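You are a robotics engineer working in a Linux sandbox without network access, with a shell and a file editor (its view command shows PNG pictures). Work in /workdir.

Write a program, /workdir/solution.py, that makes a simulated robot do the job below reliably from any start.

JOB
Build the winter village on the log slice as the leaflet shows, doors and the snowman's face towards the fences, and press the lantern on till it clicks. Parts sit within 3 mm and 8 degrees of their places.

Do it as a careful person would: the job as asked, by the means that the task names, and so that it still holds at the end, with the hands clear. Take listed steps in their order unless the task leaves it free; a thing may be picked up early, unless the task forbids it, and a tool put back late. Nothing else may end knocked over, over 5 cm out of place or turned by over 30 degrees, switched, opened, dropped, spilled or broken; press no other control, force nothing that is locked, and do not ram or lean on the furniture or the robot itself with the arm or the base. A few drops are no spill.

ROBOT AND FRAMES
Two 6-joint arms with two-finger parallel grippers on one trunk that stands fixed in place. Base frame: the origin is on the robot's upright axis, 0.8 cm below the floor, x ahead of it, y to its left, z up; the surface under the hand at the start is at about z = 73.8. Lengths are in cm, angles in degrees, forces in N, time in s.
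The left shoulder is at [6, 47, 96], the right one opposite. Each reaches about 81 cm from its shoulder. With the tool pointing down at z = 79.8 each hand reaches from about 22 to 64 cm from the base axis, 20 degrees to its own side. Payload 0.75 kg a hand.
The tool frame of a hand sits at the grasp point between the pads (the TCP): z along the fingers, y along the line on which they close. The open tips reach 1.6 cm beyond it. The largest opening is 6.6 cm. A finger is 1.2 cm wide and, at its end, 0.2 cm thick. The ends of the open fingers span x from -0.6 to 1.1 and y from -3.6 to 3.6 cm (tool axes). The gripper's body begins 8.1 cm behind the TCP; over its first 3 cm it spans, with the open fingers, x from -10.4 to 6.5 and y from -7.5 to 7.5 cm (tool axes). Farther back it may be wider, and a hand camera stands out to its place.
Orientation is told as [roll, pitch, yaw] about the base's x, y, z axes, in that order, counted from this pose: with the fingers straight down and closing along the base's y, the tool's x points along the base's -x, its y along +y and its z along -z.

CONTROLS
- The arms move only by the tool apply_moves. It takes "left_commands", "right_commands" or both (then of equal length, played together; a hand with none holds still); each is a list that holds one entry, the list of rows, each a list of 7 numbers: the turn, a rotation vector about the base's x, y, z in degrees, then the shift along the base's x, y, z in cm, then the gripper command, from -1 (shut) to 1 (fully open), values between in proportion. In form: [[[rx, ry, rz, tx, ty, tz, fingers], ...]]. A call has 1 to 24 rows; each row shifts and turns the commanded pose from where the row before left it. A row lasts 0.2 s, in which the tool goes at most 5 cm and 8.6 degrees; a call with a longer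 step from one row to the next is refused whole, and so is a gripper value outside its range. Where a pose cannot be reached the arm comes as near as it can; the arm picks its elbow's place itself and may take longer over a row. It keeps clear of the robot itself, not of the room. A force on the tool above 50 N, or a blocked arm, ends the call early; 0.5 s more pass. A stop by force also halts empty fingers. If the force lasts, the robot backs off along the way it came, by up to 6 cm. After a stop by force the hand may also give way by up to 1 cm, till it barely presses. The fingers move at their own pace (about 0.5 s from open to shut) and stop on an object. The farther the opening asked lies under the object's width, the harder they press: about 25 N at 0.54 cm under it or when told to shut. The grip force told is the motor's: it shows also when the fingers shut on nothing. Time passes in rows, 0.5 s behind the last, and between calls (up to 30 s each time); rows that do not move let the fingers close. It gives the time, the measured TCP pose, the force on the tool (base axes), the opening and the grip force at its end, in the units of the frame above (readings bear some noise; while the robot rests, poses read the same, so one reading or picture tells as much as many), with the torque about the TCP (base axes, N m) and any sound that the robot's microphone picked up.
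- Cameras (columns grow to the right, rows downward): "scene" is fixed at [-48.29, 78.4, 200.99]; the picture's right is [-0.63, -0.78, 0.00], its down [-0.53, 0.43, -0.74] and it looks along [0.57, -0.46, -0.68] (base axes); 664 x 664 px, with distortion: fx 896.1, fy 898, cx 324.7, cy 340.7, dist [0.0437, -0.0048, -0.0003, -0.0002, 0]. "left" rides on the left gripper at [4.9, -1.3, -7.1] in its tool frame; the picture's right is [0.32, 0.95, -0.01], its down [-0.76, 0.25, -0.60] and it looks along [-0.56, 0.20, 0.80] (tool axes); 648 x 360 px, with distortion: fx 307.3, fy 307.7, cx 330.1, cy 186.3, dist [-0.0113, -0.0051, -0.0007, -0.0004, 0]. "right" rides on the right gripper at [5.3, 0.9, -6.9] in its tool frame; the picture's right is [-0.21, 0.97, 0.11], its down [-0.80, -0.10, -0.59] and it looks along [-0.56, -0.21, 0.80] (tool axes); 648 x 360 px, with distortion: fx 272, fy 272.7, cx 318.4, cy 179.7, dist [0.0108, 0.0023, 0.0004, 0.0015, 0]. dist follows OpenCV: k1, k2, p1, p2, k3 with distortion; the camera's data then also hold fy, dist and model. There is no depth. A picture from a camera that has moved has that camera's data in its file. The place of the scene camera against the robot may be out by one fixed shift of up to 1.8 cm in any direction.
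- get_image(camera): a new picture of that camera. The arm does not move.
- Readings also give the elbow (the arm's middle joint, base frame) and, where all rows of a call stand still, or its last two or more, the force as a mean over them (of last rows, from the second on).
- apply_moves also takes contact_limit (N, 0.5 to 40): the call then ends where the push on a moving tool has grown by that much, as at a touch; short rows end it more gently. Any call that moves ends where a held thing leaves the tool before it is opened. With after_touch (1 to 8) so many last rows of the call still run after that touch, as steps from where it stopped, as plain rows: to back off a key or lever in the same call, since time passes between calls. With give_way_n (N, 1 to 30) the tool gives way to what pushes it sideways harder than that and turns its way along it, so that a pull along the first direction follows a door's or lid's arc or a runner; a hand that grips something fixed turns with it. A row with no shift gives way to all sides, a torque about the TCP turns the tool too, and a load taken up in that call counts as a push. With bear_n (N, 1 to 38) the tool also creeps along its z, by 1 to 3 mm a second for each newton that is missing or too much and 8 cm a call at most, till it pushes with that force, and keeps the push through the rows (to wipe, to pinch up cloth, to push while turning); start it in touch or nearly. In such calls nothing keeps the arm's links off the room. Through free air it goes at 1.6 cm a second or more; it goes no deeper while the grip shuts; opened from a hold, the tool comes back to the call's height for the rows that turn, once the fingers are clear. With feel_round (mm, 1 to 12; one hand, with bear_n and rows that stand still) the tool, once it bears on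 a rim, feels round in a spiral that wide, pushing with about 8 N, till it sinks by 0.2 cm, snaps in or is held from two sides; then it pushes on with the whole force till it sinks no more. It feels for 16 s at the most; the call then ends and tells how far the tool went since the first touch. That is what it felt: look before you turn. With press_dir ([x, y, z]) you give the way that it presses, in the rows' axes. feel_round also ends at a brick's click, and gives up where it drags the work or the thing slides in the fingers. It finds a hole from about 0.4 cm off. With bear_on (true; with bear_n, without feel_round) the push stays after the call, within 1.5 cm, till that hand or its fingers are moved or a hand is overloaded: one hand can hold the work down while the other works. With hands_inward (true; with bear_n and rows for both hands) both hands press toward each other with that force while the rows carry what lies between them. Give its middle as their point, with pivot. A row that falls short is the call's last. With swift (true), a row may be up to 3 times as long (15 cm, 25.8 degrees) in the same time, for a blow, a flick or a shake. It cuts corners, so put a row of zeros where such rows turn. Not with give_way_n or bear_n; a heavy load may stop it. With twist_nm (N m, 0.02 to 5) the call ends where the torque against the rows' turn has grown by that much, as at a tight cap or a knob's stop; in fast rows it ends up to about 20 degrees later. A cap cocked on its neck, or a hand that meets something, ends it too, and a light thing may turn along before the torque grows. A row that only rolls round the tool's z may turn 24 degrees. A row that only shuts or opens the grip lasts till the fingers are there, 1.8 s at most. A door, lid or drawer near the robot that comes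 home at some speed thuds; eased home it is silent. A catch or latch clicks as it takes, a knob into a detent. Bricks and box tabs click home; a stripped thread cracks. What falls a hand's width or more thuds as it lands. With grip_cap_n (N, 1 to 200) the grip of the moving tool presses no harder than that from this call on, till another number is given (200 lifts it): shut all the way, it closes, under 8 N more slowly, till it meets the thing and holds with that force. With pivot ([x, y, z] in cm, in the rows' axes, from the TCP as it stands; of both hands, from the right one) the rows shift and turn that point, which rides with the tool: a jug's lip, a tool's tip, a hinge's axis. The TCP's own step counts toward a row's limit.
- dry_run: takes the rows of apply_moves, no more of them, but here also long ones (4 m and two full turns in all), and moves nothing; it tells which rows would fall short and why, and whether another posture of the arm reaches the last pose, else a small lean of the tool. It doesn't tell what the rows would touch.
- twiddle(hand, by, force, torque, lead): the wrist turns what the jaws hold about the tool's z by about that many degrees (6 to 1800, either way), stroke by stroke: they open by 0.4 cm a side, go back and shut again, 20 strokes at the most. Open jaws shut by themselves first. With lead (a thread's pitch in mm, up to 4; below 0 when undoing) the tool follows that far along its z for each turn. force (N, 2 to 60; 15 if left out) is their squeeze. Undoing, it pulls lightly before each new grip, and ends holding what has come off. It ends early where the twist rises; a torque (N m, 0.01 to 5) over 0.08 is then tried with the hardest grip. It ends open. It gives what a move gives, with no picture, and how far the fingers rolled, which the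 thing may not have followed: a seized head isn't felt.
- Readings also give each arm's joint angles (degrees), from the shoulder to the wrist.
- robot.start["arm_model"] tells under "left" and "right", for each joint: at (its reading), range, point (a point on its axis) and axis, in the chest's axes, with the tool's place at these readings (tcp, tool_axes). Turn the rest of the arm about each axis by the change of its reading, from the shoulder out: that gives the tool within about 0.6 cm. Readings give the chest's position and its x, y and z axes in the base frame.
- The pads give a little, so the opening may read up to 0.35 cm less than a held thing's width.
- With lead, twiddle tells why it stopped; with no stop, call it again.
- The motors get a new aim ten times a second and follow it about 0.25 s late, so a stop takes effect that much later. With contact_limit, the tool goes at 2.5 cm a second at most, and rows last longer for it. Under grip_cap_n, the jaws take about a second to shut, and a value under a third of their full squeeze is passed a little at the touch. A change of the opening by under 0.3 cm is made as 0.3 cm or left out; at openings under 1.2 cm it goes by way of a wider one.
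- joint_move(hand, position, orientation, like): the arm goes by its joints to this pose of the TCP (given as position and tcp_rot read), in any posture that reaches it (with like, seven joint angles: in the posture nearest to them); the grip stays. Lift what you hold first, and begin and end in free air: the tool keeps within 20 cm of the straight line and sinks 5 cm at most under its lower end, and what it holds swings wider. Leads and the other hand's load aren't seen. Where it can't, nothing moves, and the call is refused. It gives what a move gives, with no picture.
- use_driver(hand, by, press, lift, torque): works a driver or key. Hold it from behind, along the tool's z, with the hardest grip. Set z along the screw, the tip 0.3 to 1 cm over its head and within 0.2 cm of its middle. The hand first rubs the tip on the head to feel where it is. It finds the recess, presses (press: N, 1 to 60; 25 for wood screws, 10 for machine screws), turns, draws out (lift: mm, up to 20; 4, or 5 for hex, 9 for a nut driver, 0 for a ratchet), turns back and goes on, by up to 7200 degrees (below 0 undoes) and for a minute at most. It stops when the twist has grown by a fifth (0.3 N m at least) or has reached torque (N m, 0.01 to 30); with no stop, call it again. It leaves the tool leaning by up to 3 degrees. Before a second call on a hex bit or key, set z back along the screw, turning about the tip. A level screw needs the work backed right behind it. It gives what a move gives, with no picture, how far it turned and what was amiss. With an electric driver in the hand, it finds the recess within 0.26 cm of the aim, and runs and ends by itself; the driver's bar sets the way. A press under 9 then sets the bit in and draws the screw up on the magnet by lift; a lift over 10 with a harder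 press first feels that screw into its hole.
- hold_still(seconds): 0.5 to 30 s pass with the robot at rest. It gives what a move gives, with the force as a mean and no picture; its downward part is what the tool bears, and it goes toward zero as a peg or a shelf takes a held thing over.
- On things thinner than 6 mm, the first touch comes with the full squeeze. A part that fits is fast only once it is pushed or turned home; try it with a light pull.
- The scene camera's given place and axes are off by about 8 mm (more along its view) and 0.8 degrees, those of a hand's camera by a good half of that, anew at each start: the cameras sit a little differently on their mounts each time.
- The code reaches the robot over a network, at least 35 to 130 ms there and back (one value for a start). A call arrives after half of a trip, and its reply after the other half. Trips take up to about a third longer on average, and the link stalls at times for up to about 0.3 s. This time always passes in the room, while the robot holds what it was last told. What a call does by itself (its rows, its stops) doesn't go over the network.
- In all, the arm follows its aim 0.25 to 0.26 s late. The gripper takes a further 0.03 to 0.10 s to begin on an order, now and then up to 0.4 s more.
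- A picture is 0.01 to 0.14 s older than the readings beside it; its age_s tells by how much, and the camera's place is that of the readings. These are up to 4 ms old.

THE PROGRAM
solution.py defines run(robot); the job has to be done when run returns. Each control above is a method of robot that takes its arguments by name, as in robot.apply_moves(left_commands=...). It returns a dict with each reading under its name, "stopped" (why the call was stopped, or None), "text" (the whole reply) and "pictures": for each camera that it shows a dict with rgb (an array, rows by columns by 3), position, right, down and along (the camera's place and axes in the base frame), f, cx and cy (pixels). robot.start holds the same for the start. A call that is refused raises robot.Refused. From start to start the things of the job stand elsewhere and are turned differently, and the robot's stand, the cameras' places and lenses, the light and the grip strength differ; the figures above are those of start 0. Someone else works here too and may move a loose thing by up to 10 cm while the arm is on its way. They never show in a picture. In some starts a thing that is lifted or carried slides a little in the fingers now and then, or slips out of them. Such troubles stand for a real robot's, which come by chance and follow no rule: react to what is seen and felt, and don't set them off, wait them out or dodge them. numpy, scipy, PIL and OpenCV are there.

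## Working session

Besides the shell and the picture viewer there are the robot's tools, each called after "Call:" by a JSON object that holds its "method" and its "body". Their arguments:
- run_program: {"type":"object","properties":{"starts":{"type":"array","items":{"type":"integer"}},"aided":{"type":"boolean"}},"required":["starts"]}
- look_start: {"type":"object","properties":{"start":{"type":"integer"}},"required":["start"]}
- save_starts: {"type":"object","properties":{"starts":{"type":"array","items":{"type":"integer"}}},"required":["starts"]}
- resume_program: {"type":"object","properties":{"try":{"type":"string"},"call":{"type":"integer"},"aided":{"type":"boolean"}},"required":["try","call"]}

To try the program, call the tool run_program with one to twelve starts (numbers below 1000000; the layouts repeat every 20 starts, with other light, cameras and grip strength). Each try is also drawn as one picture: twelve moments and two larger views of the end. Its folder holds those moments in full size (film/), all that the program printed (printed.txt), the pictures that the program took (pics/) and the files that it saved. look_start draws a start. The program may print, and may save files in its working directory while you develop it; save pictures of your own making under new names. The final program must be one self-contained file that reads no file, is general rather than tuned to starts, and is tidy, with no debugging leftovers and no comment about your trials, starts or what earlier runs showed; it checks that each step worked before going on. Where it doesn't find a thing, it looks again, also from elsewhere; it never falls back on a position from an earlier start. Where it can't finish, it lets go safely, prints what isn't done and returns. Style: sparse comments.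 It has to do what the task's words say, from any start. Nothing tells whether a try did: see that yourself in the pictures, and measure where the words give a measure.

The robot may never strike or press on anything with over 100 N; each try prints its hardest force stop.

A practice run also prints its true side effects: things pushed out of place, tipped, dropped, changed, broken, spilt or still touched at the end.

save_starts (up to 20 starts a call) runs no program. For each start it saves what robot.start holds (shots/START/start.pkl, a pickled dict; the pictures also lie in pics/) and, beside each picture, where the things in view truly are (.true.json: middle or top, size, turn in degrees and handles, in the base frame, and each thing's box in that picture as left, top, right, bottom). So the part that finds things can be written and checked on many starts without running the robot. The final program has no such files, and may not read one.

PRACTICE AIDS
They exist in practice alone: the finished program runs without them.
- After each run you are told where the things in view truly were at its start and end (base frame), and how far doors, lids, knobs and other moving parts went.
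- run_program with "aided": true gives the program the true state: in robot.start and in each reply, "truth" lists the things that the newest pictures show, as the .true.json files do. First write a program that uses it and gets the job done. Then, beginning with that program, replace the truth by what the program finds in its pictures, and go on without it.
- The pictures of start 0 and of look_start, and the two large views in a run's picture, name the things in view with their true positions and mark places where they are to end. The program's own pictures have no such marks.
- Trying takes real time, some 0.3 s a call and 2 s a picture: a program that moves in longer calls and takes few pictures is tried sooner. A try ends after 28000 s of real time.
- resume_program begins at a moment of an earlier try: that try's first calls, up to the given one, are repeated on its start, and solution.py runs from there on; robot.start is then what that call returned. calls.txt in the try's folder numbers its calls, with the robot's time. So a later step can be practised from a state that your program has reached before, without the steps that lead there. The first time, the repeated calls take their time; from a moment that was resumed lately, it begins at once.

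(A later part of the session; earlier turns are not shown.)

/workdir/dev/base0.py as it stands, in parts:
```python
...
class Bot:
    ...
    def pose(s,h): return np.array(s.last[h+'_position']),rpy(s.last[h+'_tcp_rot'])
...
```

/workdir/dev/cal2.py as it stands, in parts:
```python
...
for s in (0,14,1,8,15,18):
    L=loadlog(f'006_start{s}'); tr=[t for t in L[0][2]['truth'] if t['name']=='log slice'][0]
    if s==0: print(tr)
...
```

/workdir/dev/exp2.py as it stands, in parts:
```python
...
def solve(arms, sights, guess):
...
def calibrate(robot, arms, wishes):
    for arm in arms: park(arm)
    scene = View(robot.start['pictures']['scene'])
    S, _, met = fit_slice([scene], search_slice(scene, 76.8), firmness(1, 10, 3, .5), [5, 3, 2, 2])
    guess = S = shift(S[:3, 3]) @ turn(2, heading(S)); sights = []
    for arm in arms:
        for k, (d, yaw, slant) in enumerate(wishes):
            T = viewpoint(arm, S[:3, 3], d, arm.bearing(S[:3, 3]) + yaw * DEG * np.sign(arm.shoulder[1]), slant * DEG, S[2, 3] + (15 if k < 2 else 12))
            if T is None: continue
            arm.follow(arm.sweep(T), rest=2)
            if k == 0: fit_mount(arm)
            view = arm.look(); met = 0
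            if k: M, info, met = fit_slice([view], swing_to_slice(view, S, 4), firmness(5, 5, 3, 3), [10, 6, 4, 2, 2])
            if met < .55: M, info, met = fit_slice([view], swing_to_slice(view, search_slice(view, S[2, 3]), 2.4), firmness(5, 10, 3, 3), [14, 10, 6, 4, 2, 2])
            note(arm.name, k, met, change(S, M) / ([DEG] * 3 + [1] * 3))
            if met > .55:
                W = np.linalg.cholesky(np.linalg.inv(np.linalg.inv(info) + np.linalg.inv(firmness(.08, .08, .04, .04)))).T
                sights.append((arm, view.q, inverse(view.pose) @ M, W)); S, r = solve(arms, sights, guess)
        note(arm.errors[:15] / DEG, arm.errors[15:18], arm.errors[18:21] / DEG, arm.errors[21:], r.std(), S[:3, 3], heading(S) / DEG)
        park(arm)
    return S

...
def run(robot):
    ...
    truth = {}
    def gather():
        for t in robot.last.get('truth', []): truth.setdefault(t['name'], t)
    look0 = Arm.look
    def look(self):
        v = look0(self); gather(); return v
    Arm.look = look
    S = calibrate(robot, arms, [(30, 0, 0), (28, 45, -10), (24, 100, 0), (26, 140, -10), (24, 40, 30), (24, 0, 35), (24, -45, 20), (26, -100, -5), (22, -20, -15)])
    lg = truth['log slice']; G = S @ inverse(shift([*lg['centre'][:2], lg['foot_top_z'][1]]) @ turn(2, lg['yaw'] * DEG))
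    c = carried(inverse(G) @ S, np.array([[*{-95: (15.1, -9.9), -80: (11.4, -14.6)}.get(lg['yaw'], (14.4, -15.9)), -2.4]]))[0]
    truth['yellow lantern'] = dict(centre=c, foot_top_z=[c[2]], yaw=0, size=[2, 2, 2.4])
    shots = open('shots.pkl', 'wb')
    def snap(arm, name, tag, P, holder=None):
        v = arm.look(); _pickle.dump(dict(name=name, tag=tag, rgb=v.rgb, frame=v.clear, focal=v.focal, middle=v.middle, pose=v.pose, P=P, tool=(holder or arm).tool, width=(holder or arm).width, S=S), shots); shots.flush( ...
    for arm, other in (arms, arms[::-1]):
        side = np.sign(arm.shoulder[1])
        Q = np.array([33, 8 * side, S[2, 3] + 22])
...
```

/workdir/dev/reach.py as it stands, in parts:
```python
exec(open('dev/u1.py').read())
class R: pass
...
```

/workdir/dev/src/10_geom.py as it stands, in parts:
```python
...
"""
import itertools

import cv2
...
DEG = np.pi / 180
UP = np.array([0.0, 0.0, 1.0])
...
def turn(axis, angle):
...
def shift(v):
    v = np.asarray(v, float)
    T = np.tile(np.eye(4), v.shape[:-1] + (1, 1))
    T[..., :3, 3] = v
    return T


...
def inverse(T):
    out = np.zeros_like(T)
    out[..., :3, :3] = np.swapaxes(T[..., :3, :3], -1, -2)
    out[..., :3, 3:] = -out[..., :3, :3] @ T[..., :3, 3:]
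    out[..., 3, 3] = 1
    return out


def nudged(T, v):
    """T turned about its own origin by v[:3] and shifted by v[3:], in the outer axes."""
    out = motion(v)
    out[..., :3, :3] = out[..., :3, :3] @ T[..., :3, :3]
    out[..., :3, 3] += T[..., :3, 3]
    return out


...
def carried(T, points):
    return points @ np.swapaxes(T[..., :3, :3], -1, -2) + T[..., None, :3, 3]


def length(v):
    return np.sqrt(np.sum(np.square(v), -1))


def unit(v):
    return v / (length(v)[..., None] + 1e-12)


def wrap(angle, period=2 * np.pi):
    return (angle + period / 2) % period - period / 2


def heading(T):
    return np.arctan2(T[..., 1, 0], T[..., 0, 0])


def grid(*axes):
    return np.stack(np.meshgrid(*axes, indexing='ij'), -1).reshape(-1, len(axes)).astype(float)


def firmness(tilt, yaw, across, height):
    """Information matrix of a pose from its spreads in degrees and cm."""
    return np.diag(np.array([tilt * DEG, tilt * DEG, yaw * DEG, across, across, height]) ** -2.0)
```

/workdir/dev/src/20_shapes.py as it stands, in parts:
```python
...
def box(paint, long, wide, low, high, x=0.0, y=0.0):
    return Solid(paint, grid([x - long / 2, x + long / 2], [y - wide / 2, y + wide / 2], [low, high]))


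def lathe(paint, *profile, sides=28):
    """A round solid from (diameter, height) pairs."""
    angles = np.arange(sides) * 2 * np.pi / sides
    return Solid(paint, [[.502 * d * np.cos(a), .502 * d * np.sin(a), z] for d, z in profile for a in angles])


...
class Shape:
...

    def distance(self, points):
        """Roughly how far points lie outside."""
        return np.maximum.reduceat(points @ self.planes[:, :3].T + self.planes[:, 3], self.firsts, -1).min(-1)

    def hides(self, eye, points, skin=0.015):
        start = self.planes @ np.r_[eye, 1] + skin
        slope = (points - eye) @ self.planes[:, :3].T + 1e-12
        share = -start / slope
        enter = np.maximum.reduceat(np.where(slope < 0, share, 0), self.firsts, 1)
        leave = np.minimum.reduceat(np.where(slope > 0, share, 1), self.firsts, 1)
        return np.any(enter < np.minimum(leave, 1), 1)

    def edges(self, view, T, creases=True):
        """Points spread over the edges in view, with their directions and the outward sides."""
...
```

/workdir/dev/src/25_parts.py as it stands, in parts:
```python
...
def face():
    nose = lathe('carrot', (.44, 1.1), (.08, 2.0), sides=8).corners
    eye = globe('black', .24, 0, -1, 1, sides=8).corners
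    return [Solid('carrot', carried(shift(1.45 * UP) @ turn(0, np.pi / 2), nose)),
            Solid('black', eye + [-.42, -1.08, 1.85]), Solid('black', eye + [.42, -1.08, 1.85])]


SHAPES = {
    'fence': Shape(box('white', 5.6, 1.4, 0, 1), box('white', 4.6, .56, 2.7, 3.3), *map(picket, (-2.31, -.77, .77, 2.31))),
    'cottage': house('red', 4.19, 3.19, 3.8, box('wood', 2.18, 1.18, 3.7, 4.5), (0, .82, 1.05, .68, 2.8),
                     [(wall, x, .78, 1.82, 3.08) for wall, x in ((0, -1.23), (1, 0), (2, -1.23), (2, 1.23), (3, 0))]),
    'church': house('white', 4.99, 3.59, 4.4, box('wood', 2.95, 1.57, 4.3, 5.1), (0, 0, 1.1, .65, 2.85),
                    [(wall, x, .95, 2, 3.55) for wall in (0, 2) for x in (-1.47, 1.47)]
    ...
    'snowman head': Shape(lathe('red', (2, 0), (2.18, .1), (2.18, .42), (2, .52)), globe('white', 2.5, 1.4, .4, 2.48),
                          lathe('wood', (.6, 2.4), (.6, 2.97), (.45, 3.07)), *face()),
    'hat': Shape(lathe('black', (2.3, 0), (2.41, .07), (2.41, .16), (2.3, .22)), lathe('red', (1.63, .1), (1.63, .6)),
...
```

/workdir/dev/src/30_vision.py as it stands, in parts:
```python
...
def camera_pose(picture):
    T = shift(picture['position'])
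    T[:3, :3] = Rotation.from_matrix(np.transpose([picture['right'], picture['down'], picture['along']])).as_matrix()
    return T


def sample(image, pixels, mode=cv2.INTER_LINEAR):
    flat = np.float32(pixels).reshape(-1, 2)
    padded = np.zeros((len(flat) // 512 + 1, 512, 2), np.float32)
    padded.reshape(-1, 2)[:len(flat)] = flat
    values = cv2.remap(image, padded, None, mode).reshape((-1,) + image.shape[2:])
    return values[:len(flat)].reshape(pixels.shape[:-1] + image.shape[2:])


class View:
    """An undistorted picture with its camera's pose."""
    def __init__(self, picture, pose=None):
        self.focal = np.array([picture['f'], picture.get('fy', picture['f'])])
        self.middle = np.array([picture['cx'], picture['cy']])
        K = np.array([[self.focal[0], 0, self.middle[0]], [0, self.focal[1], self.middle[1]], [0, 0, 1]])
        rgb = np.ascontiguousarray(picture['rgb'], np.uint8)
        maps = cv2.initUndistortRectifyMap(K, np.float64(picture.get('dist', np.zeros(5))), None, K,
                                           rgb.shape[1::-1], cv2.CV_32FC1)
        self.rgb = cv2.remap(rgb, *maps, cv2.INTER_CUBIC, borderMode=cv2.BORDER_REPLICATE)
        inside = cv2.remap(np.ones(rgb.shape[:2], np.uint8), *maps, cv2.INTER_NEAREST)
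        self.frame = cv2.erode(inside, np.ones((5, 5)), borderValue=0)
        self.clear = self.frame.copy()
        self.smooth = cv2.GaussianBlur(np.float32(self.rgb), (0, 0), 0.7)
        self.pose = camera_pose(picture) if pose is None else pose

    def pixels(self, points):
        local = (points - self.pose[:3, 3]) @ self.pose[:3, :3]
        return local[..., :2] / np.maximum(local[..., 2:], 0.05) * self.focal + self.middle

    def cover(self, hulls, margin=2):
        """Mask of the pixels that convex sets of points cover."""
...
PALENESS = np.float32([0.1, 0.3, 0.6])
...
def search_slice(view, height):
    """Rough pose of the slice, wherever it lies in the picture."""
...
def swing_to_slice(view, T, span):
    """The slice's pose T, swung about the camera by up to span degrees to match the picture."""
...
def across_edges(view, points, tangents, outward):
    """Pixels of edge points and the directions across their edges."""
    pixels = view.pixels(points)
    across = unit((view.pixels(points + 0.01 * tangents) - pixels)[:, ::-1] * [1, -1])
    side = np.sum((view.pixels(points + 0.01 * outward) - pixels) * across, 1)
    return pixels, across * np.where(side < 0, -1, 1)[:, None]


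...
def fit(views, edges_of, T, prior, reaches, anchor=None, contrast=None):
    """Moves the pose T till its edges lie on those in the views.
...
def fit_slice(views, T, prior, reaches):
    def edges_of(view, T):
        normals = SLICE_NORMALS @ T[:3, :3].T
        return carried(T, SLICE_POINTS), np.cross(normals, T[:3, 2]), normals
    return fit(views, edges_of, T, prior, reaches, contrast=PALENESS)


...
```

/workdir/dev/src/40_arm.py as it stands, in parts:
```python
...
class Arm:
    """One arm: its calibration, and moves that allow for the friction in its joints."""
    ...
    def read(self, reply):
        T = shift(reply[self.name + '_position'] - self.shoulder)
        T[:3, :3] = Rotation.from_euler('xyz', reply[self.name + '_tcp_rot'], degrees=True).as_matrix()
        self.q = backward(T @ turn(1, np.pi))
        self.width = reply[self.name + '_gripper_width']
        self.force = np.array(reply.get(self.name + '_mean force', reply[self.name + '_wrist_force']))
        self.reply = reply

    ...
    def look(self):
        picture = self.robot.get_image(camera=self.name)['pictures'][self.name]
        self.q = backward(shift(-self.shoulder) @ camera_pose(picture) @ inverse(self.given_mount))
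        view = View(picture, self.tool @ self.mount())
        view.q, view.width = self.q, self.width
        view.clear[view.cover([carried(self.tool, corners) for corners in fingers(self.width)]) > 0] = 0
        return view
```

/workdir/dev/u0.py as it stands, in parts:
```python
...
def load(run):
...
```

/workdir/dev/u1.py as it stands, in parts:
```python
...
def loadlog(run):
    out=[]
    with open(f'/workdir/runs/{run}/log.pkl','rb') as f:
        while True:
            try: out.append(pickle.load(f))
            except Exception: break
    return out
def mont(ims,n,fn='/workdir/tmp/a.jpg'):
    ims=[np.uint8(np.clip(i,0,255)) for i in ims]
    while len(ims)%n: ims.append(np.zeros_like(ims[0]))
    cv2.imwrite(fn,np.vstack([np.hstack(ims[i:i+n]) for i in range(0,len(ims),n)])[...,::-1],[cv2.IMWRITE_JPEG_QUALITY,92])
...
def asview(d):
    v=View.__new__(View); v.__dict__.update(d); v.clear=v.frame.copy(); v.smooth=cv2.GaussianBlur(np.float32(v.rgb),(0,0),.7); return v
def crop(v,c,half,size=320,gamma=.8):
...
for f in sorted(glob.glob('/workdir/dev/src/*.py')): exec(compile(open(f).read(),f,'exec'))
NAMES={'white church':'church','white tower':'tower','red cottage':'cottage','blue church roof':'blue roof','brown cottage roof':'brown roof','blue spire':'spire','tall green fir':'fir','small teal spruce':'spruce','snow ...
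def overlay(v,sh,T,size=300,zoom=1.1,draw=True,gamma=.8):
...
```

View /workdir/tmp/a.jpg

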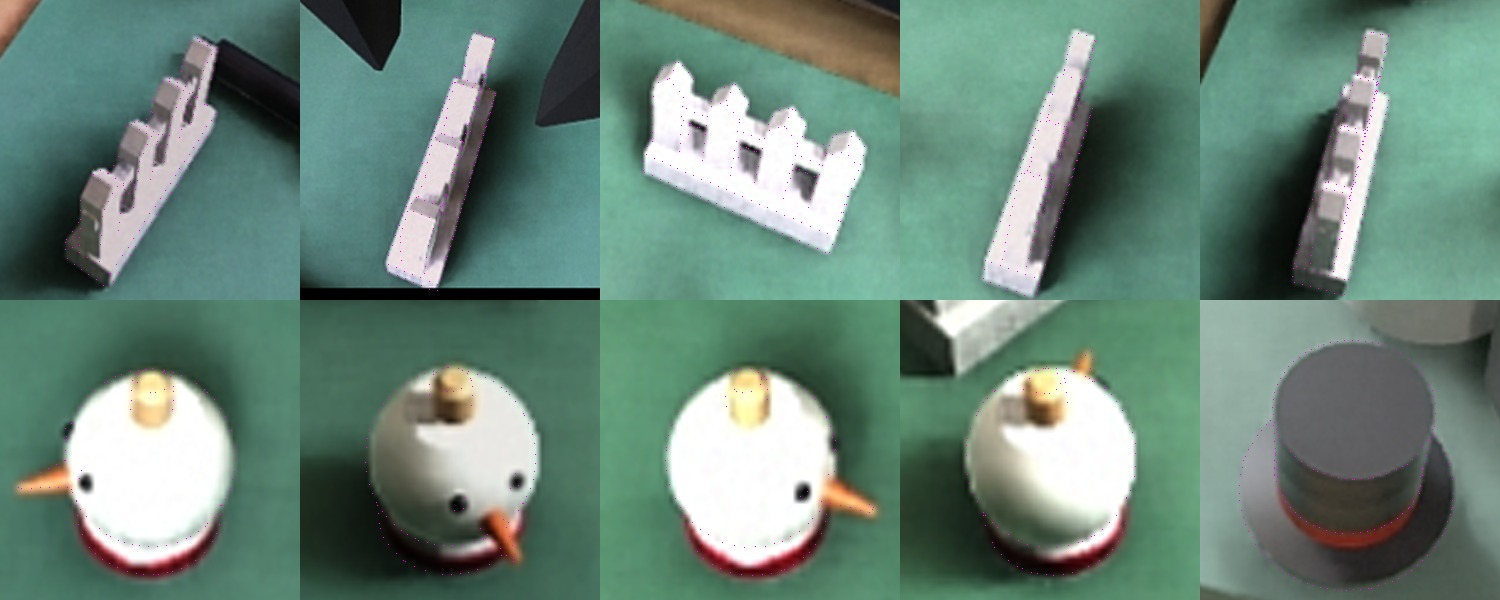

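```bash
cd /workdir && python3 - <<'EOF'
s=open('/workdir/dev/src/25_parts.py').read()
s=s.replace("box('white', 4.6, .56, 2.7, 3.3)","box('white', 5.6, .56, 2.7, 3.3)")
s=s.replace("""                          lathe('wood', (.6, 2.4), (.6, 2.97), (.45, 3.07)), *face()),""","""                          lathe('white', (2, .4), (2, .8)), lathe('wood', (.6, 2.4), (.6, 2.97), (.45, 3.07)), *face()),""")
open('/workdir/dev/src/25_parts.py','w').write(s)
EOF
cat > dev/prep6.py <<'EOF'
exec(open('dev/u1.py').read())
def note(*a): pass
exec(open('dev/exp2.py').read().split('GRIP =')[0])
class R: pass
def truth_of(s):
    out=[]
    for f in glob.glob(f'shots/{s%20}/pics/*.true.json'):
        j=json.load(open(f))
        for t in (j if isinstance(j,list) else j['things']):
            if not any(u['name']==t['name'] and length(np.subtract(u['centre'],t['centre']))<1 for u in out): out.append(t)
    return out
for run in [f'006_start{s}' for s in (0,1,3,4,7,8,9,11,12,14,15,18)]+['008_start6','008_start11']:
    L=loadlog(run); r=R(); r.start=L[0][2]; arms=[Arm(r,n) for n in('left','right')]; s=int(run.split('start')[1])
    if '008' in run: L=L[:48]
    sights=[];S=None;pics=[]
    for arm in arms:
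        P=[o for n,k,o in L if n=='get_image' and k['camera']==arm.name]; P=P[2:] if '008' in run else P[:-5] if s not in(0,14,15) else P[:16]
        if not P: continue
        V=[View(o['pictures'][arm.name],arm.given_mount) for o in P[:3]]
        for v in V: v.width=6.6
        T=max([fit(V,finger_edges,shift(-d*arm.given_mount[:3,2]),firmness(1,1,.8,.8),[30,20,10,6,4,2,2],np.eye(4),PALENESS) for d in (-1,0,1,1.8)],key=lambda f:f[2])[0]; arm.fitted_mount=inverse(T)@arm.given_mount
        for k,o in enumerate(P):
            r.get_image=lambda camera:o; view=arm.look(); met=0; pics.append((arm,o))
            if k: M,info,met=fit_slice([view],swing_to_slice(view,S,4),firmness(5,5,3,3),[10,6,4,2,2])
            if met<.55 and k<5: M,info,met=fit_slice([view],swing_to_slice(view,search_slice(view,76.6),2.4),firmness(5,10,3,3),[14,10,6,4,2,2])
            if S is None: S=guess=shift(M[:3,3])@turn(2,heading(M))
            if met>.55:
                W=np.linalg.cholesky(np.linalg.inv(np.linalg.inv(info+1e-3*np.eye(6))+np.linalg.inv(firmness(.08,.08,.04,.04)))).T
                sights.append((arm,view.q,inverse(view.pose)@M,W)); S,res=solve(arms,sights,guess)
    tr=truth_of(s); lg=[t for t in tr if t['name']=='log slice'][0]; G=S@inverse(shift([*lg['centre'][:2],lg['foot_top_z'][1]])@turn(2,lg['yaw']*DEG))
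    V=[]
    for arm,o in pics: r.get_image=lambda camera:o; V.append(arm.look())
    parts=[]
    for t in tr:
        if t['name'] in NAMES:
            n=NAMES[t['name']]; P=G@shift([*t['centre'][:2],lg['foot_top_z'][1]-(2.4 if n!='lamp post' else lg['foot_top_z'][1]-t['foot_top_z'][0])])@turn(2,t['yaw']*DEG)@shift([0,.36*(n=='snowman head'),0])
            U=[v for v in V if sample(v.clear,v.pixels(P[:3,3]+UP)[None])[0]]
            if len(U)<2: parts.append((n,P,-1)); continue
            T,_,met=fit(U,SHAPES[n].edges,P,firmness(.2,3,.5,.05),[8,6,4,3,2,2]); parts.append((n,T,met))
    print(run,len(V),'%.2f'%res.std(),' '.join('%s %.1f'%(n[-4:],m) for n,T,m in parts))
    pickle.dump((S,parts,[dict(rgb=v.rgb,frame=v.clear,focal=v.focal,middle=v.middle,pose=v.pose) for v in V]),open(f'tmp/set_{run}.pkl','wb'))
EOF
python3 dev/prep6.py
```

```text
006_start0 10 0.52 urch 0.8 ower -1.0 tage 0.8 roof 0.9 roof 0.9 pire -1.0 fir -1.0 fir 0.8 ruce -1.0 ruce 0.7 body -1.0 head 0.6 hat -1.0 post 0.5 ence -1.0
006_start1 16 0.53 urch 0.8 ower 0.8 tage 0.8 roof 0.9 roof 0.9 pire 0.9 fir 0.7 fir 0.7 ruce 0.7 ruce 0.8 body 0.7 head 0.7 hat 0.6 post 0.8 ence 0.6
006_start3 16 0.44 urch 0.8 ower 0.8 tage 0.9 roof 1.0 roof 0.9 pire 0.9 fir 0.7 fir 0.8 ruce 0.8 ruce 0.8 body 0.8 head 0.8 hat 0.8 post 0.7 ence 0.8
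006_start4 16 0.71 urch 0.8 ower 0.7 tage 0.9 roof 0.9 roof 0.9 pire 0.8 fir 0.7 fir 0.8 ruce 0.8 ruce 0.7 body -1.0 head 0.7 hat 0.8 post 0.7 ence 0.6
006_start7 16 0.53 urch 0.8 ower 0.8 tage 0.9 roof 0.9 roof 0.9 pire 0.9 fir 0.7 fir 0.8 ruce 0.8 ruce 0.7 body 0.8 head 0.7 hat 0.8 post 0.8 ence 0.7
006_start8 16 0.51 urch 0.8 ower 0.8 tage 0.9 roof 0.9 roof 0.8 pire 0.9 fir 0.7 fir 0.8 ruce 0.8 ruce 0.8 body 0.8 head 0.7 hat 0.7 post 0.7 ence 0.7
006_start9 16 0.63 urch 0.9 ower 0.9 tage 0.9 roof 1.0 roof 0.9 pire 0.9 fir 0.7 fir 0.8 ruce 0.8 ruce 0.8 body 0.8 head 0.7 hat 0.8 post 0.7 ence 0.8
006_start11 16 0.52 urch 0.8 ower 0.8 tage 0.9 roof 1.0 roof 0.8 pire 0.9 fir 0.7 fir 0.8 ruce 0.7 ruce 0.7 body -1.0 head -1.0 hat 0.7 post 0.7 ence 0.8
006_start12 16 0.46 urch 0.8 ower -1.0 tage 0.8 roof 0.9 roof 0.9 pire 0.8 fir 0.7 fir 0.7 ruce 0.7 ruce 0.8 body 0.5 head 0.7 hat 0.7 post 0.7 ence 0.7
006_start14 10 0.41 urch 0.8 ower 0.9 tage 0.9 roof 0.9 roof 0.9 pire 0.9 fir 0.8 fir 0.8 ruce 0.8 ruce 0.8 body 0.7 head 0.6 hat 0.7 post 0.7 ence 0.8
006_start15 16 0.39 urch 0.9 ower 0.9 tage 0.9 roof 0.9 roof 0.9 pire 0.9 fir 0.8 fir 0.8 ruce 0.8 ruce 0.8 body 0.8 head 0.7 hat 0.7 post 0.7 ence 0.7
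006_start18 16 0.65 urch 0.8 ower 0.8 tage 0.9 roof 0.9 roof 0.9 pire 0.9 fir 0.7 fir 0.8 ruce 0.8 ruce 0.8 body -1.0 head 0.7 hat 0.7 post 0.7 ence 0.7
008_start6 18 0.40 urch 0.8 ower 0.9 tage 0.9 roof 0.9 roof 0.9 pire 0.9 fir 0.7 fir 0.8 ruce 0.8 ruce -1.0 body 0.8 head 0.8 hat 0.8 post 0.7 ence 0.8
008_start11 18 0.43 urch 0.9 ower 0.9 tage 0.9 roof 1.0 roof 0.9 pire 0.9 fir 0.8 fir 0.8 ruce 0.8 ruce 0.7 body -1.0 head 0.7 hat 0.8 post 0.8 ence 0.8
```

```bash
cd /workdir && python3 - <<'EOF'
s=open('/workdir/dev/src/20_shapes.py').read()
s=s.replace("""
    def distance(self, points):""","""        self.low, self.high = self.corners.min(0), self.corners.max(0)
        self.middle = self.high[2] / 2 * UP
        self.skin, self.normals, self.paints = self.surface(1500)

    def surface(self, count):
        \"\"\"Points scattered over the surface, with their normals and paints.\"\"\"
        triangles = np.concatenate([solid.triangles for solid in self.solids])
        normals = np.concatenate([solid.normals for solid in self.solids])
        paints = np.concatenate([[solid.paint] * len(solid.normals) for solid in self.solids])
        areas = length(np.cross(triangles[:, 1] - triangles[:, 0], triangles[:, 2] - triangles[:, 0]))
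        random = np.random.default_rng(0)
        index = random.choice(len(areas), count, p=areas / areas.sum())
        points = np.einsum('nk,nkj->nj', random.dirichlet(np.ones(3), count), triangles[index])
        outer = self.distance(points) > -0.002
        return points[outer], normals[index][outer], paints[index][outer]

    def distance(self, points):""")
open('/workdir/dev/src/20_shapes.py','w').write(s)
EOF
cat > dev/col1.py <<'EOF'
exec(open('dev/u1.py').read())
import collections
D=collections.defaultdict(list)
AX=np.array([[1/3,1,0],[1/3,-1,-1],[1/3,0,1]],np.float32)
def tones(v):
    t=np.log(v.smooth+15)@AX; m=(t[...,1]<-.09)&(t[...,2]<.05)&(t[...,2]>t[...,1])&(t[...,0]>4.2)&(v.clear>0)
    return t,np.median(t[m],0),m.sum()
for fn in sorted(glob.glob('tmp/set_*.pkl')):
    S,parts,V=pickle.load(open(fn,'rb')); ms=[]
    for d in V:
        v=asview(d); t,m,n=tones(v); t=t-m; ms.append(np.r_[m,n/1000]); allc=[carried(T,SHAPES[n].corners) for n,T,_ in parts]
        for i,(n,T,met) in enumerate(parts):
            if met<.5: continue
            sh=SHAPES[n]; eye=carried(inverse(T),v.pose[None,:3,3])[0]
            if length(eye)>45: continue
            ok=v.clear&(1-v.cover(allc[:i]+allc[i+1:],1)); P=sh.skin[:300]; vis=~sh.hides(eye,P)&(np.sum(unit(eye-P)*sh.normals[:300],1)>np.random.rand(len(P))*.8+.2); px=v.pixels(carried(T,P)); vis&=sample(ok,px,0)>0
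            for p,c in zip(sh.paints[:300][vis],sample(t,px[vis])): D[p].append(c)
        ok=v.clear&(1-v.cover(allc,2)); a=np.random.rand(60)*6.28
        for name,P in (('mat',np.c_[np.random.choice([-1,1],60)*np.random.uniform(19,33,60),np.random.uniform(-3,3,60),np.full(60,-2.4)]),('log',np.c_[14*np.cos(a),10*np.sin(a),0*a]*np.random.rand(60,1)),('table',np.c_[np.random.choice([-1,1],60)*np.random.uniform(47,52,60),np.random.uniform(-3,8,60),np.full(60,-3.6)])):
            px=v.pixels(carried(S,P)); D[name]+=list(sample(t,px[sample(ok,px,0)>0]))
    ms=np.array(ms); print(fn[8:-4],ms.mean(0),ms.std(0),ms[:,3].min())
for k,c in D.items():
    c=np.array(c); q=np.percentile(c,[5,50,95],axis=0); print('%-7s'%k,len(c),c.mean(0),c.std(0),q.T.ravel(),np.corrcoef(c.T)[[0,0,1],[1,2,2]])
pickle.dump(dict(D),open('tmp/col.pkl','wb'))
im=np.full((500,1500,3),255,np.uint8)
col=dict(white=(170,170,170),red=(255,0,0),blue=(0,0,255),brown=(140,70,0),fir=(0,110,0),teal=(0,160,190),black=(0,0,0),wood=(230,170,90),mat=(80,255,150),log=(255,150,255),table=(160,0,200),window=(220,220,0))
for _ in range(1500):
  for k in col:
    c=D[k][np.random.randint(len(D[k]))]
    for j,(x,y) in enumerate(((c[1],c[2]),(c[1],c[0]*.7+.3),(c[2]+.4,c[0]*.7+.3))): cv2.circle(im,(int(j*500+130+x*240),int(250-y*240)),1,col[k],-1)
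mont([im],1)
EOF
python3 dev/col1.py
```

```text
006_start0 [ 5.12 -0.16 -0.06 25.69] [0.12 0.01 0.01 8.08] 10.026
006_start1 [ 5.12 -0.21 -0.01 33.6 ] [0.12 0.01 0.01 7.65] 16.585
006_start11 [ 5.18 -0.22 -0.09 37.51] [ 0.08  0.01  0.01 10.63] 15.297
006_start12 [ 5.2  -0.16 -0.06 32.79] [0.11 0.01 0.01 9.18] 17.143
006_start14 [ 5.16 -0.23 -0.07 38.35] [0.08 0.01 0.   9.09] 20.922
006_start15 [ 5.03 -0.33 -0.2  38.28] [0.1  0.01 0.   8.11] 17.792
006_start18 [ 5.27 -0.22 -0.11 35.32] [ 0.06  0.01  0.01 12.32] 16.551
006_start3 [ 5.23 -0.16 -0.07 34.96] [ 0.05  0.01  0.   12.04] 12.034
006_start4 [ 5.19 -0.27 -0.03 38.33] [ 0.13  0.01  0.01 11.75] 20.803
006_start7 [ 5.12 -0.22 -0.03 38.09] [ 0.09  0.01  0.01 11.53] 16.5
006_start8 [ 5.19 -0.2  -0.   41.48] [ 0.14  0.    0.01 10.58] 19.193
006_start9 [ 5.1  -0.27 -0.05 37.51] [ 0.06  0.01  0.01 11.1 ] 18.232
008_start11 [ 5.11 -0.23 -0.12 31.76] [0.08 0.02 0.03 9.3 ] 13.071
008_start6 [ 4.92 -0.23 -0.08 29.74] [0.09 0.02 0.03 6.23] 13.906
white   13324 [0.16 0.22 0.05] [0.3  0.05 0.06] [-0.42  0.25  0.56  0.14  0.22  0.29 -0.06  0.05  0.14] [0.48 0.58 0.28]
wood    3118 [-0.1   0.31 -0.11] [0.49 0.11 0.13] [-0.93  0.1   0.46  0.2   0.29  0.45 -0.32 -0.1   0.08] [-0.14  0.66 -0.29]
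window  795 [-0.31  0.35 -0.35] [0.21 0.11 0.18] [-0.58 -0.36  0.1   0.22  0.32  0.58 -0.66 -0.33 -0.1 ] [ 0.19  0.08 -0.25]
brown   2517 [-0.4   0.44 -0.07] [0.4  0.13 0.09] [-1.   -0.43  0.3   0.21  0.46  0.6  -0.21 -0.08  0.08] [-0.31  0.69 -0.48]
mat     4095 [-0.03  0.02 -0.01] [0.19 0.08 0.02] [-0.4  -0.    0.24 -0.04  0.    0.23 -0.05 -0.    0.02] [ 0.09  0.57 -0.33]
log     10057 [ 0.31  0.28 -0.04] [0.2  0.07 0.09] [-0.08  0.35  0.53  0.17  0.27  0.42 -0.22 -0.03  0.09] [-0.58  0.59 -0.65]
table   1902 [ 0.02  0.34 -0.18] [0.18 0.06 0.13] [-0.26  0.06  0.21  0.23  0.34  0.43 -0.48 -0.12 -0.06] [-0.45  0.04  0.08]
red     2156 [-0.56  1.05  0.07] [0.31 0.38 0.23] [-1.02 -0.58  0.06  0.32  1.13  1.61 -0.42  0.11  0.36] [-0.36  0.13  0.26]
blue    6686 [-0.57 -0.13  0.42] [0.34 0.13 0.14] [-1.14 -0.53 -0.06 -0.34 -0.12  0.08  0.15  0.44  0.61] [-0.01  0.21 -0.55]
black   3418 [-0.89  0.13  0.05] [0.4  0.1  0.06] [-1.4  -0.96 -0.05 -0.01  0.13  0.27 -0.03  0.04  0.15] [-0.04  0.08  0.43]
door    195 [-0.87  0.46 -0.09] [0.3  0.25 0.09] [-1.35 -0.81 -0.29  0.14  0.4   0.92 -0.23 -0.09  0.07] [ 0.12  0.18 -0.02]
carrot  51 [ 0.09  0.4  -0.1 ] [0.14 0.11 0.1 ] [-0.14  0.12  0.27  0.27  0.4   0.56 -0.31 -0.08  0.03] [-0.25  0.61 -0.61]
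teal    2147 [-0.9  -0.13  0.13] [0.44 0.16 0.07] [-1.59 -0.91 -0.18 -0.38 -0.13  0.14 -0.    0.13  0.24] [ 0.1   0.06 -0.61]
fir     1434 [-1.06  0.09 -0.08] [0.52 0.08 0.07] [-1.86 -1.12 -0.2  -0.03  0.08  0.22 -0.19 -0.08  0.02] [0.02 0.38 0.25]
yellow  39 [-0.35  0.31 -0.28] [0.2  0.08 0.16] [-0.64 -0.36  0.04  0.19  0.3   0.44 -0.54 -0.26 -0.06] [-0.05  0.15 -0.79]
```

View /workdir/tmp/a.jpg

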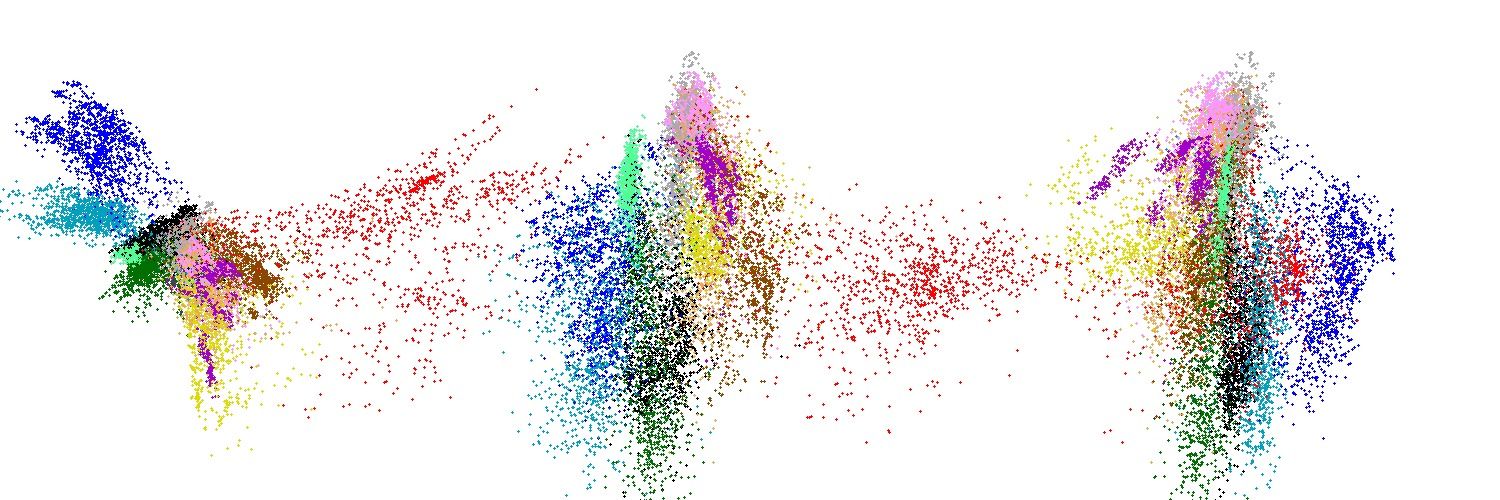

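```bash
cd /workdir && cat > dev/src/35_find.py <<'EOF'


# ---------------------------------------------------------------- finding parts

# brightness, redness and blueness against the mat's colour (logarithms), then their spreads
PAINTS = {
    'white': (.15, .22, .05, .32, .055, .06), 'wood': (0, .31, -.11, .45, .09, .12),
    'red': (-.55, 1.05, .08, .35, .38, .25), 'brown': (-.45, .47, -.08, .4, .12, .09),
    'blue': (-.55, -.13, .44, .36, .15, .14), 'teal': (-.9, -.15, .14, .45, .15, .07),
    'fir': (-1.15, .08, -.09, .48, .075, .06), 'black': (-1.0, .13, .06, .32, .09, .06),
    'yellow': (-.3, .35, -.5, .3, .11, .25),
}


def paint_table(views):
    """For each colour code of one camera, the chance of each paint; common colours are background."""
    codes = np.concatenate([view.codes[view.clear > 0][::5] for view in views])
    common = np.bincount(codes, minlength=32 ** 3) / len(codes)
    levels = grid(*[np.arange(4, 256, 8)] * 3) + 15
    tones = np.log(levels) @ [[1 / 3, 1, 0], [1 / 3, -1, -1], [1 / 3, 0, 1]]
    green = (tones[:, 0] > 4.2) & (tones[:, 1] < -.08) & (tones[:, 2] < .08) & (tones[:, 2] > tones[:, 1] - .05)
    mat = np.median(tones[codes[green[codes]]], 0)
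    mean, spread = np.hsplit(np.array(list(PAINTS.values())), 2)
    chance = (1 + np.sum(((tones[:, None] - mat - mean) / spread) ** 2, 2) / 10) ** -6.5
    chance *= 32 / spread.prod(1) / levels.prod(1)[:, None]
    return np.float32(chance / (chance.sum(1) + 1.5 * common + 4 / levels.prod(1))[:, None])


@functools.cache
def probes(shape):
    """Points just inside and outside a shape by turns, with what each paint counts for there."""
    names = np.array(list(PAINTS))
    own = np.clip([6 * np.mean(shape.paints == name) for name in names], 0, 1)
    inner, outer = shape.skin - 0.25 * shape.normals, shape.skin + 0.7 * shape.normals
    inside = np.flatnonzero((shape.distance(inner) < -0.15) & np.isin(shape.paints, names))[:60]
    outside = np.flatnonzero((shape.distance(outer) > 0.5) & (outer[:, 2] > 0))[:60]
    weights = np.maximum(shape.paints[inside, None] == names, 0.4 * own)
    return (np.stack([inner[inside], outer[outside]], 1).reshape(-1, 3),
            np.float32(np.stack([weights, np.tile(-0.8 * own, (60, 1))], 1).reshape(-1, len(names))))


def colour_score(views, points, weights):
    total, seen = 0, 0.7
    for view in views:
        pixels = view.pixels(points)
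        clear = sample(view.clear, pixels, cv2.INTER_NEAREST)
        total = total + clear * np.sum(view.table[sample(view.codes, pixels, cv2.INTER_NEAREST)] * weights, -1)
        seen = seen + clear
    return np.mean(total / seen, -1)


def likeness(views, shape, poses, count=120):
    points, weights = probes(shape)
    return 2 * colour_score(views, carried(poses, points[:count]), weights[:count])


def best_views(views, point, count):
    seeing = [view for view in views if sample(view.clear, view.pixels(point[None]))[0]]
    return sorted(seeing, key=lambda view: length(view.pose[:3, 3] - point))[:count]


def outline_score(views, shape, T):
    """Share of the outline along which the pictures have an edge that runs the same way."""
    found = [np.zeros(10)]
    for view in views:
        pixels, across = across_edges(view, *shape.edges(view, T, creases=False))
        rise, run = (length(sample(view.smooth, pixels + step) - sample(view.smooth, pixels - step))
                     for step in (1.5 * across, 1.5 * across[:, ::-1] * [1, -1]))
        found.append(np.clip((rise - 2 * run - 6) / 12, 0, 1)[sample(view.clear, pixels) > 0])
    return np.concatenate(found).mean()


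def candidates(views, shape, spots, attitudes, count=4):
    """The likeliest poses of a shape that rests on one of the spots, each with its score."""
    own = -probes(shape)[1][1:2]
    middles = spots + carried(attitudes, shape.middle[None]).mean(0) * UP
    spots = spots[np.argsort(-colour_score(views, middles[:, None], own))[:1200]]
    poses = (shift(spots)[:, None] @ attitudes).reshape(-1, 4, 4)
    for kept, probe_count in ((1200, 20), (400, 120)):
        poses = poses[np.argsort(-likeness(views, shape, poses, probe_count))[:kept]]
    found = []
    while len(poses) and len(found) < count:
        T = poses[0]
        poses = poses[length(poses[:, :2, 3] - T[:2, 3]) > 2.5]
        for reach in (0.3, 0.15):
            near = nudged(T, grid([0], [0], [0, -.4, .4], *[[0, -1, 1]] * 3) * reach)
            T = near[np.argmax(likeness(views, shape, near))]
        chosen = best_views(views, carried(T, shape.middle[None])[0], 6)
        if chosen:
            T = fit(chosen, shape.edges, T, firmness(.3, 15, .5, .4), [7, 5, 4, 3, 2])[0]
        found.append((max(likeness(views, shape, T), 0) ** 0.5 * outline_score(chosen, shape, T), T))
    return found
EOF
python3 - <<'EOF'
s=open('/workdir/dev/src/10_geom.py').read()
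s=s.replace("import itertools\n","import functools\nimport itertools\n")
open('/workdir/dev/src/10_geom.py','w').write(s)
s=open('/workdir/dev/src/30_vision.py').read()
s=s.replace("        self.pose = camera_pose(picture) if pose is None else pose\n","        self.codes = (self.rgb >> 3) @ np.uint16([1024, 32, 1])\n        self.pose = camera_pose(picture) if pose is None else pose\n")
open('/workdir/dev/src/30_vision.py','w').write(s)
s=open('/workdir/dev/u1.py').read()
s=s.replace("v.clear=v.frame.copy();","v.clear=v.frame.copy(); v.codes=(v.rgb>>3)@np.uint16([1024,32,1]);")
open('/workdir/dev/u1.py','w').write(s)
EOF
cat > dev/det1.py <<'EOF'
exec(open('dev/u1.py').read())
SYM={'fence':2,'cottage':2,'church':2,'tower':4,'brown roof':2,'blue roof':2}
for fn in sorted(glob.glob('tmp/set_*.pkl'))[int(sys.argv[1])::int(sys.argv[2])]:
    S,parts,V=pickle.load(open(fn,'rb')); V=[asview(d) for d in V]; t0=time.process_time()
    for f in {v.focal[0] for v in V}:
        U=[v for v in V if v.focal[0]==f]; tb=paint_table(U)
        for v in U: v.table=tb
    g=grid(np.arange(-50,50,.6),np.arange(-30,30,.6),[-2.4,-3.5]); g=g[length(g[:,:2]/[17.5,13])>1]; spots=carried(S,g); out=[]
    for n,sh in SHAPES.items():
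        att=turn(2,np.arange(0,360/SYM.get(n,360),22.5)*DEG); C=candidates(V,sh,spots,att)
        def label(T):
            d=[(length(T[:2,3]-P[:2,3]),m,P) for m,P,_ in parts]; d=min(d,key=lambda x:x[0])
            if d[0]>2: return '?'
            if d[1]!=n: return d[1].split()[0][:3] if 'snow' not in d[1] else d[1][-4:]
            return '*' if length(T[:3,3]-d[2][:3,3])<.35 and (n not in SYM or abs(wrap(heading(T)-heading(d[2]),2*np.pi/SYM[n]))<4*DEG) else '~'
        out.append(n[-5:].upper()+' '+' '.join('%s%d'%(label(T),100*q) for q,T in sorted(C,key=lambda c:-c[0])[:3 if n in('fir','spruce','fence') else 2]))
    print(fn[8:-4],'%.0fs'%(time.process_time()-t0),'|'.join(out))
EOF
export OMP_NUM_THREADS=1; python3 dev/det1.py 1 4 & python3 dev/det1.py 0 4; wait
```

```text
006_start0 4s FENCE ?12 ?2 ?1|TTAGE ~16 ~16|HURCH ?7 ?4|TOWER ?13 ?5|SPIRE ~43 ~39| ROOF *35 ?9| ROOF ~9 spi7| BODY ?7 ?4| HEAD ~12 body4|HAT ~33 ?33| POST ~34 ~28|NTERN ?22 lam16|PRUCE *36 *34 *33|FIR *22 *21 *19
006_start14 4s FENCE ?38 ?25 ?24|TTAGE *46 *45|HURCH ?25 ?16|TOWER ~41 ?39|SPIRE *55 ~52| ROOF *37 ?15| ROOF *51 spi8| BODY *29 ~28| HEAD ~30 ?10|HAT *32 ?14| POST *41 ?8|NTERN ?43 ?20|PRUCE *38 *38 *37|FIR *28 *20 *19
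006_start4 6s FENCE ?17 ?12 ?11|TTAGE ~18 ?12|HURCH ?10 tow8|TOWER ?11 ~8|SPIRE *64 ?12| ROOF *40 ?12| ROOF ~12 ?12| BODY ~20 ?13| HEAD ?8 ?8|HAT lam32 *28| POST *48 ?8|NTERN ?30 lam16|PRUCE *40 *28 ~20|FIR *32 *20 *16
008_start11 7s FENCE *34 ?33 ?9|TTAGE *48 ~22|HURCH *30 ?16|TOWER ~28 ~28|SPIRE *73 ~69| ROOF *44 ?4| ROOF *49 ~28| BODY ~31 ?12| HEAD ?11 fen10|HAT *39 lam26| POST *34 ?3|NTERN ?28 lam14|PRUCE *31 *30 *26|FIR *21 *18 *17
006_start1 6s FENCE ~25 ?24 ?20|TTAGE *42 ~16|HURCH tow11 ?8|TOWER *35 fen3|SPIRE *47 ~47| ROOF *26 ?3| ROOF *46 ?12| BODY ~34 ?10| HEAD ?11 ?11|HAT ~22 ?14| POST ?9 ?7|NTERN ?47 ?20|PRUCE *31 *30 ?7|FIR *28 *20 ~16
006_start15 6s FENCE ?39 *32 ?14|TTAGE *47 ?18|HURCH *30 tow18|TOWER *46 ~42|SPIRE *60 ?11| ROOF *40 ?9| ROOF *44 ?13| BODY tow19 ?12| HEAD ?11 fen11|HAT lam33 *20| POST *38 ?8|NTERN ?42 ?42|PRUCE *35 *31 ?1|FIR ~23 *21 ?16
006_start7 6s FENCE ?37 *35 ?15|TTAGE *46 ~17|HURCH ?8 ~8|TOWER *26 chu8|SPIRE *54 ?9| ROOF *40 ~28| ROOF *45 spi8| BODY ?12 ?11| HEAD ?14 ?12|HAT *42 lam31| POST *47 ?2|NTERN ?41 fir13|PRUCE *35 ~31 *31|FIR *25 *18 *16
008_start6 7s FENCE ?31 ?20 ~16|TTAGE *50 ?10|HURCH *27 fen10|TOWER *33 chu7|SPIRE *70 *70| ROOF *42 ~13| ROOF *48 ?7| BODY *45 chu11| HEAD *36 ?11|HAT *39 ?11| POST ~29 ?7|NTERN ?43 ?15|PRUCE *36 *36 ?22|FIR ?20 ~19 *18
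```

```bash
cd /workdir && cat > dev/det2.py <<'EOF'
exec(open('dev/u1.py').read())
col=np.array([(255,255,255),(200,150,90),(255,0,0),(150,70,0),(0,0,255),(0,190,220),(0,200,0),(200,0,200),(255,255,0)]); ims=[]
for run,i in (('006_start4',10),('006_start7',11),('006_start14',0)):
    S,parts,V=pickle.load(open(f'tmp/set_{run}.pkl','rb')); V=[asview(d) for d in V]; tb=paint_table(V); v=V[i]
    ims+=[v.rgb[:300],(tb[v.codes]@col*v.clear[...,None])[:300]]
mont(ims,2)
EOF
python3 dev/det2.py
```

```text
(no output)
```

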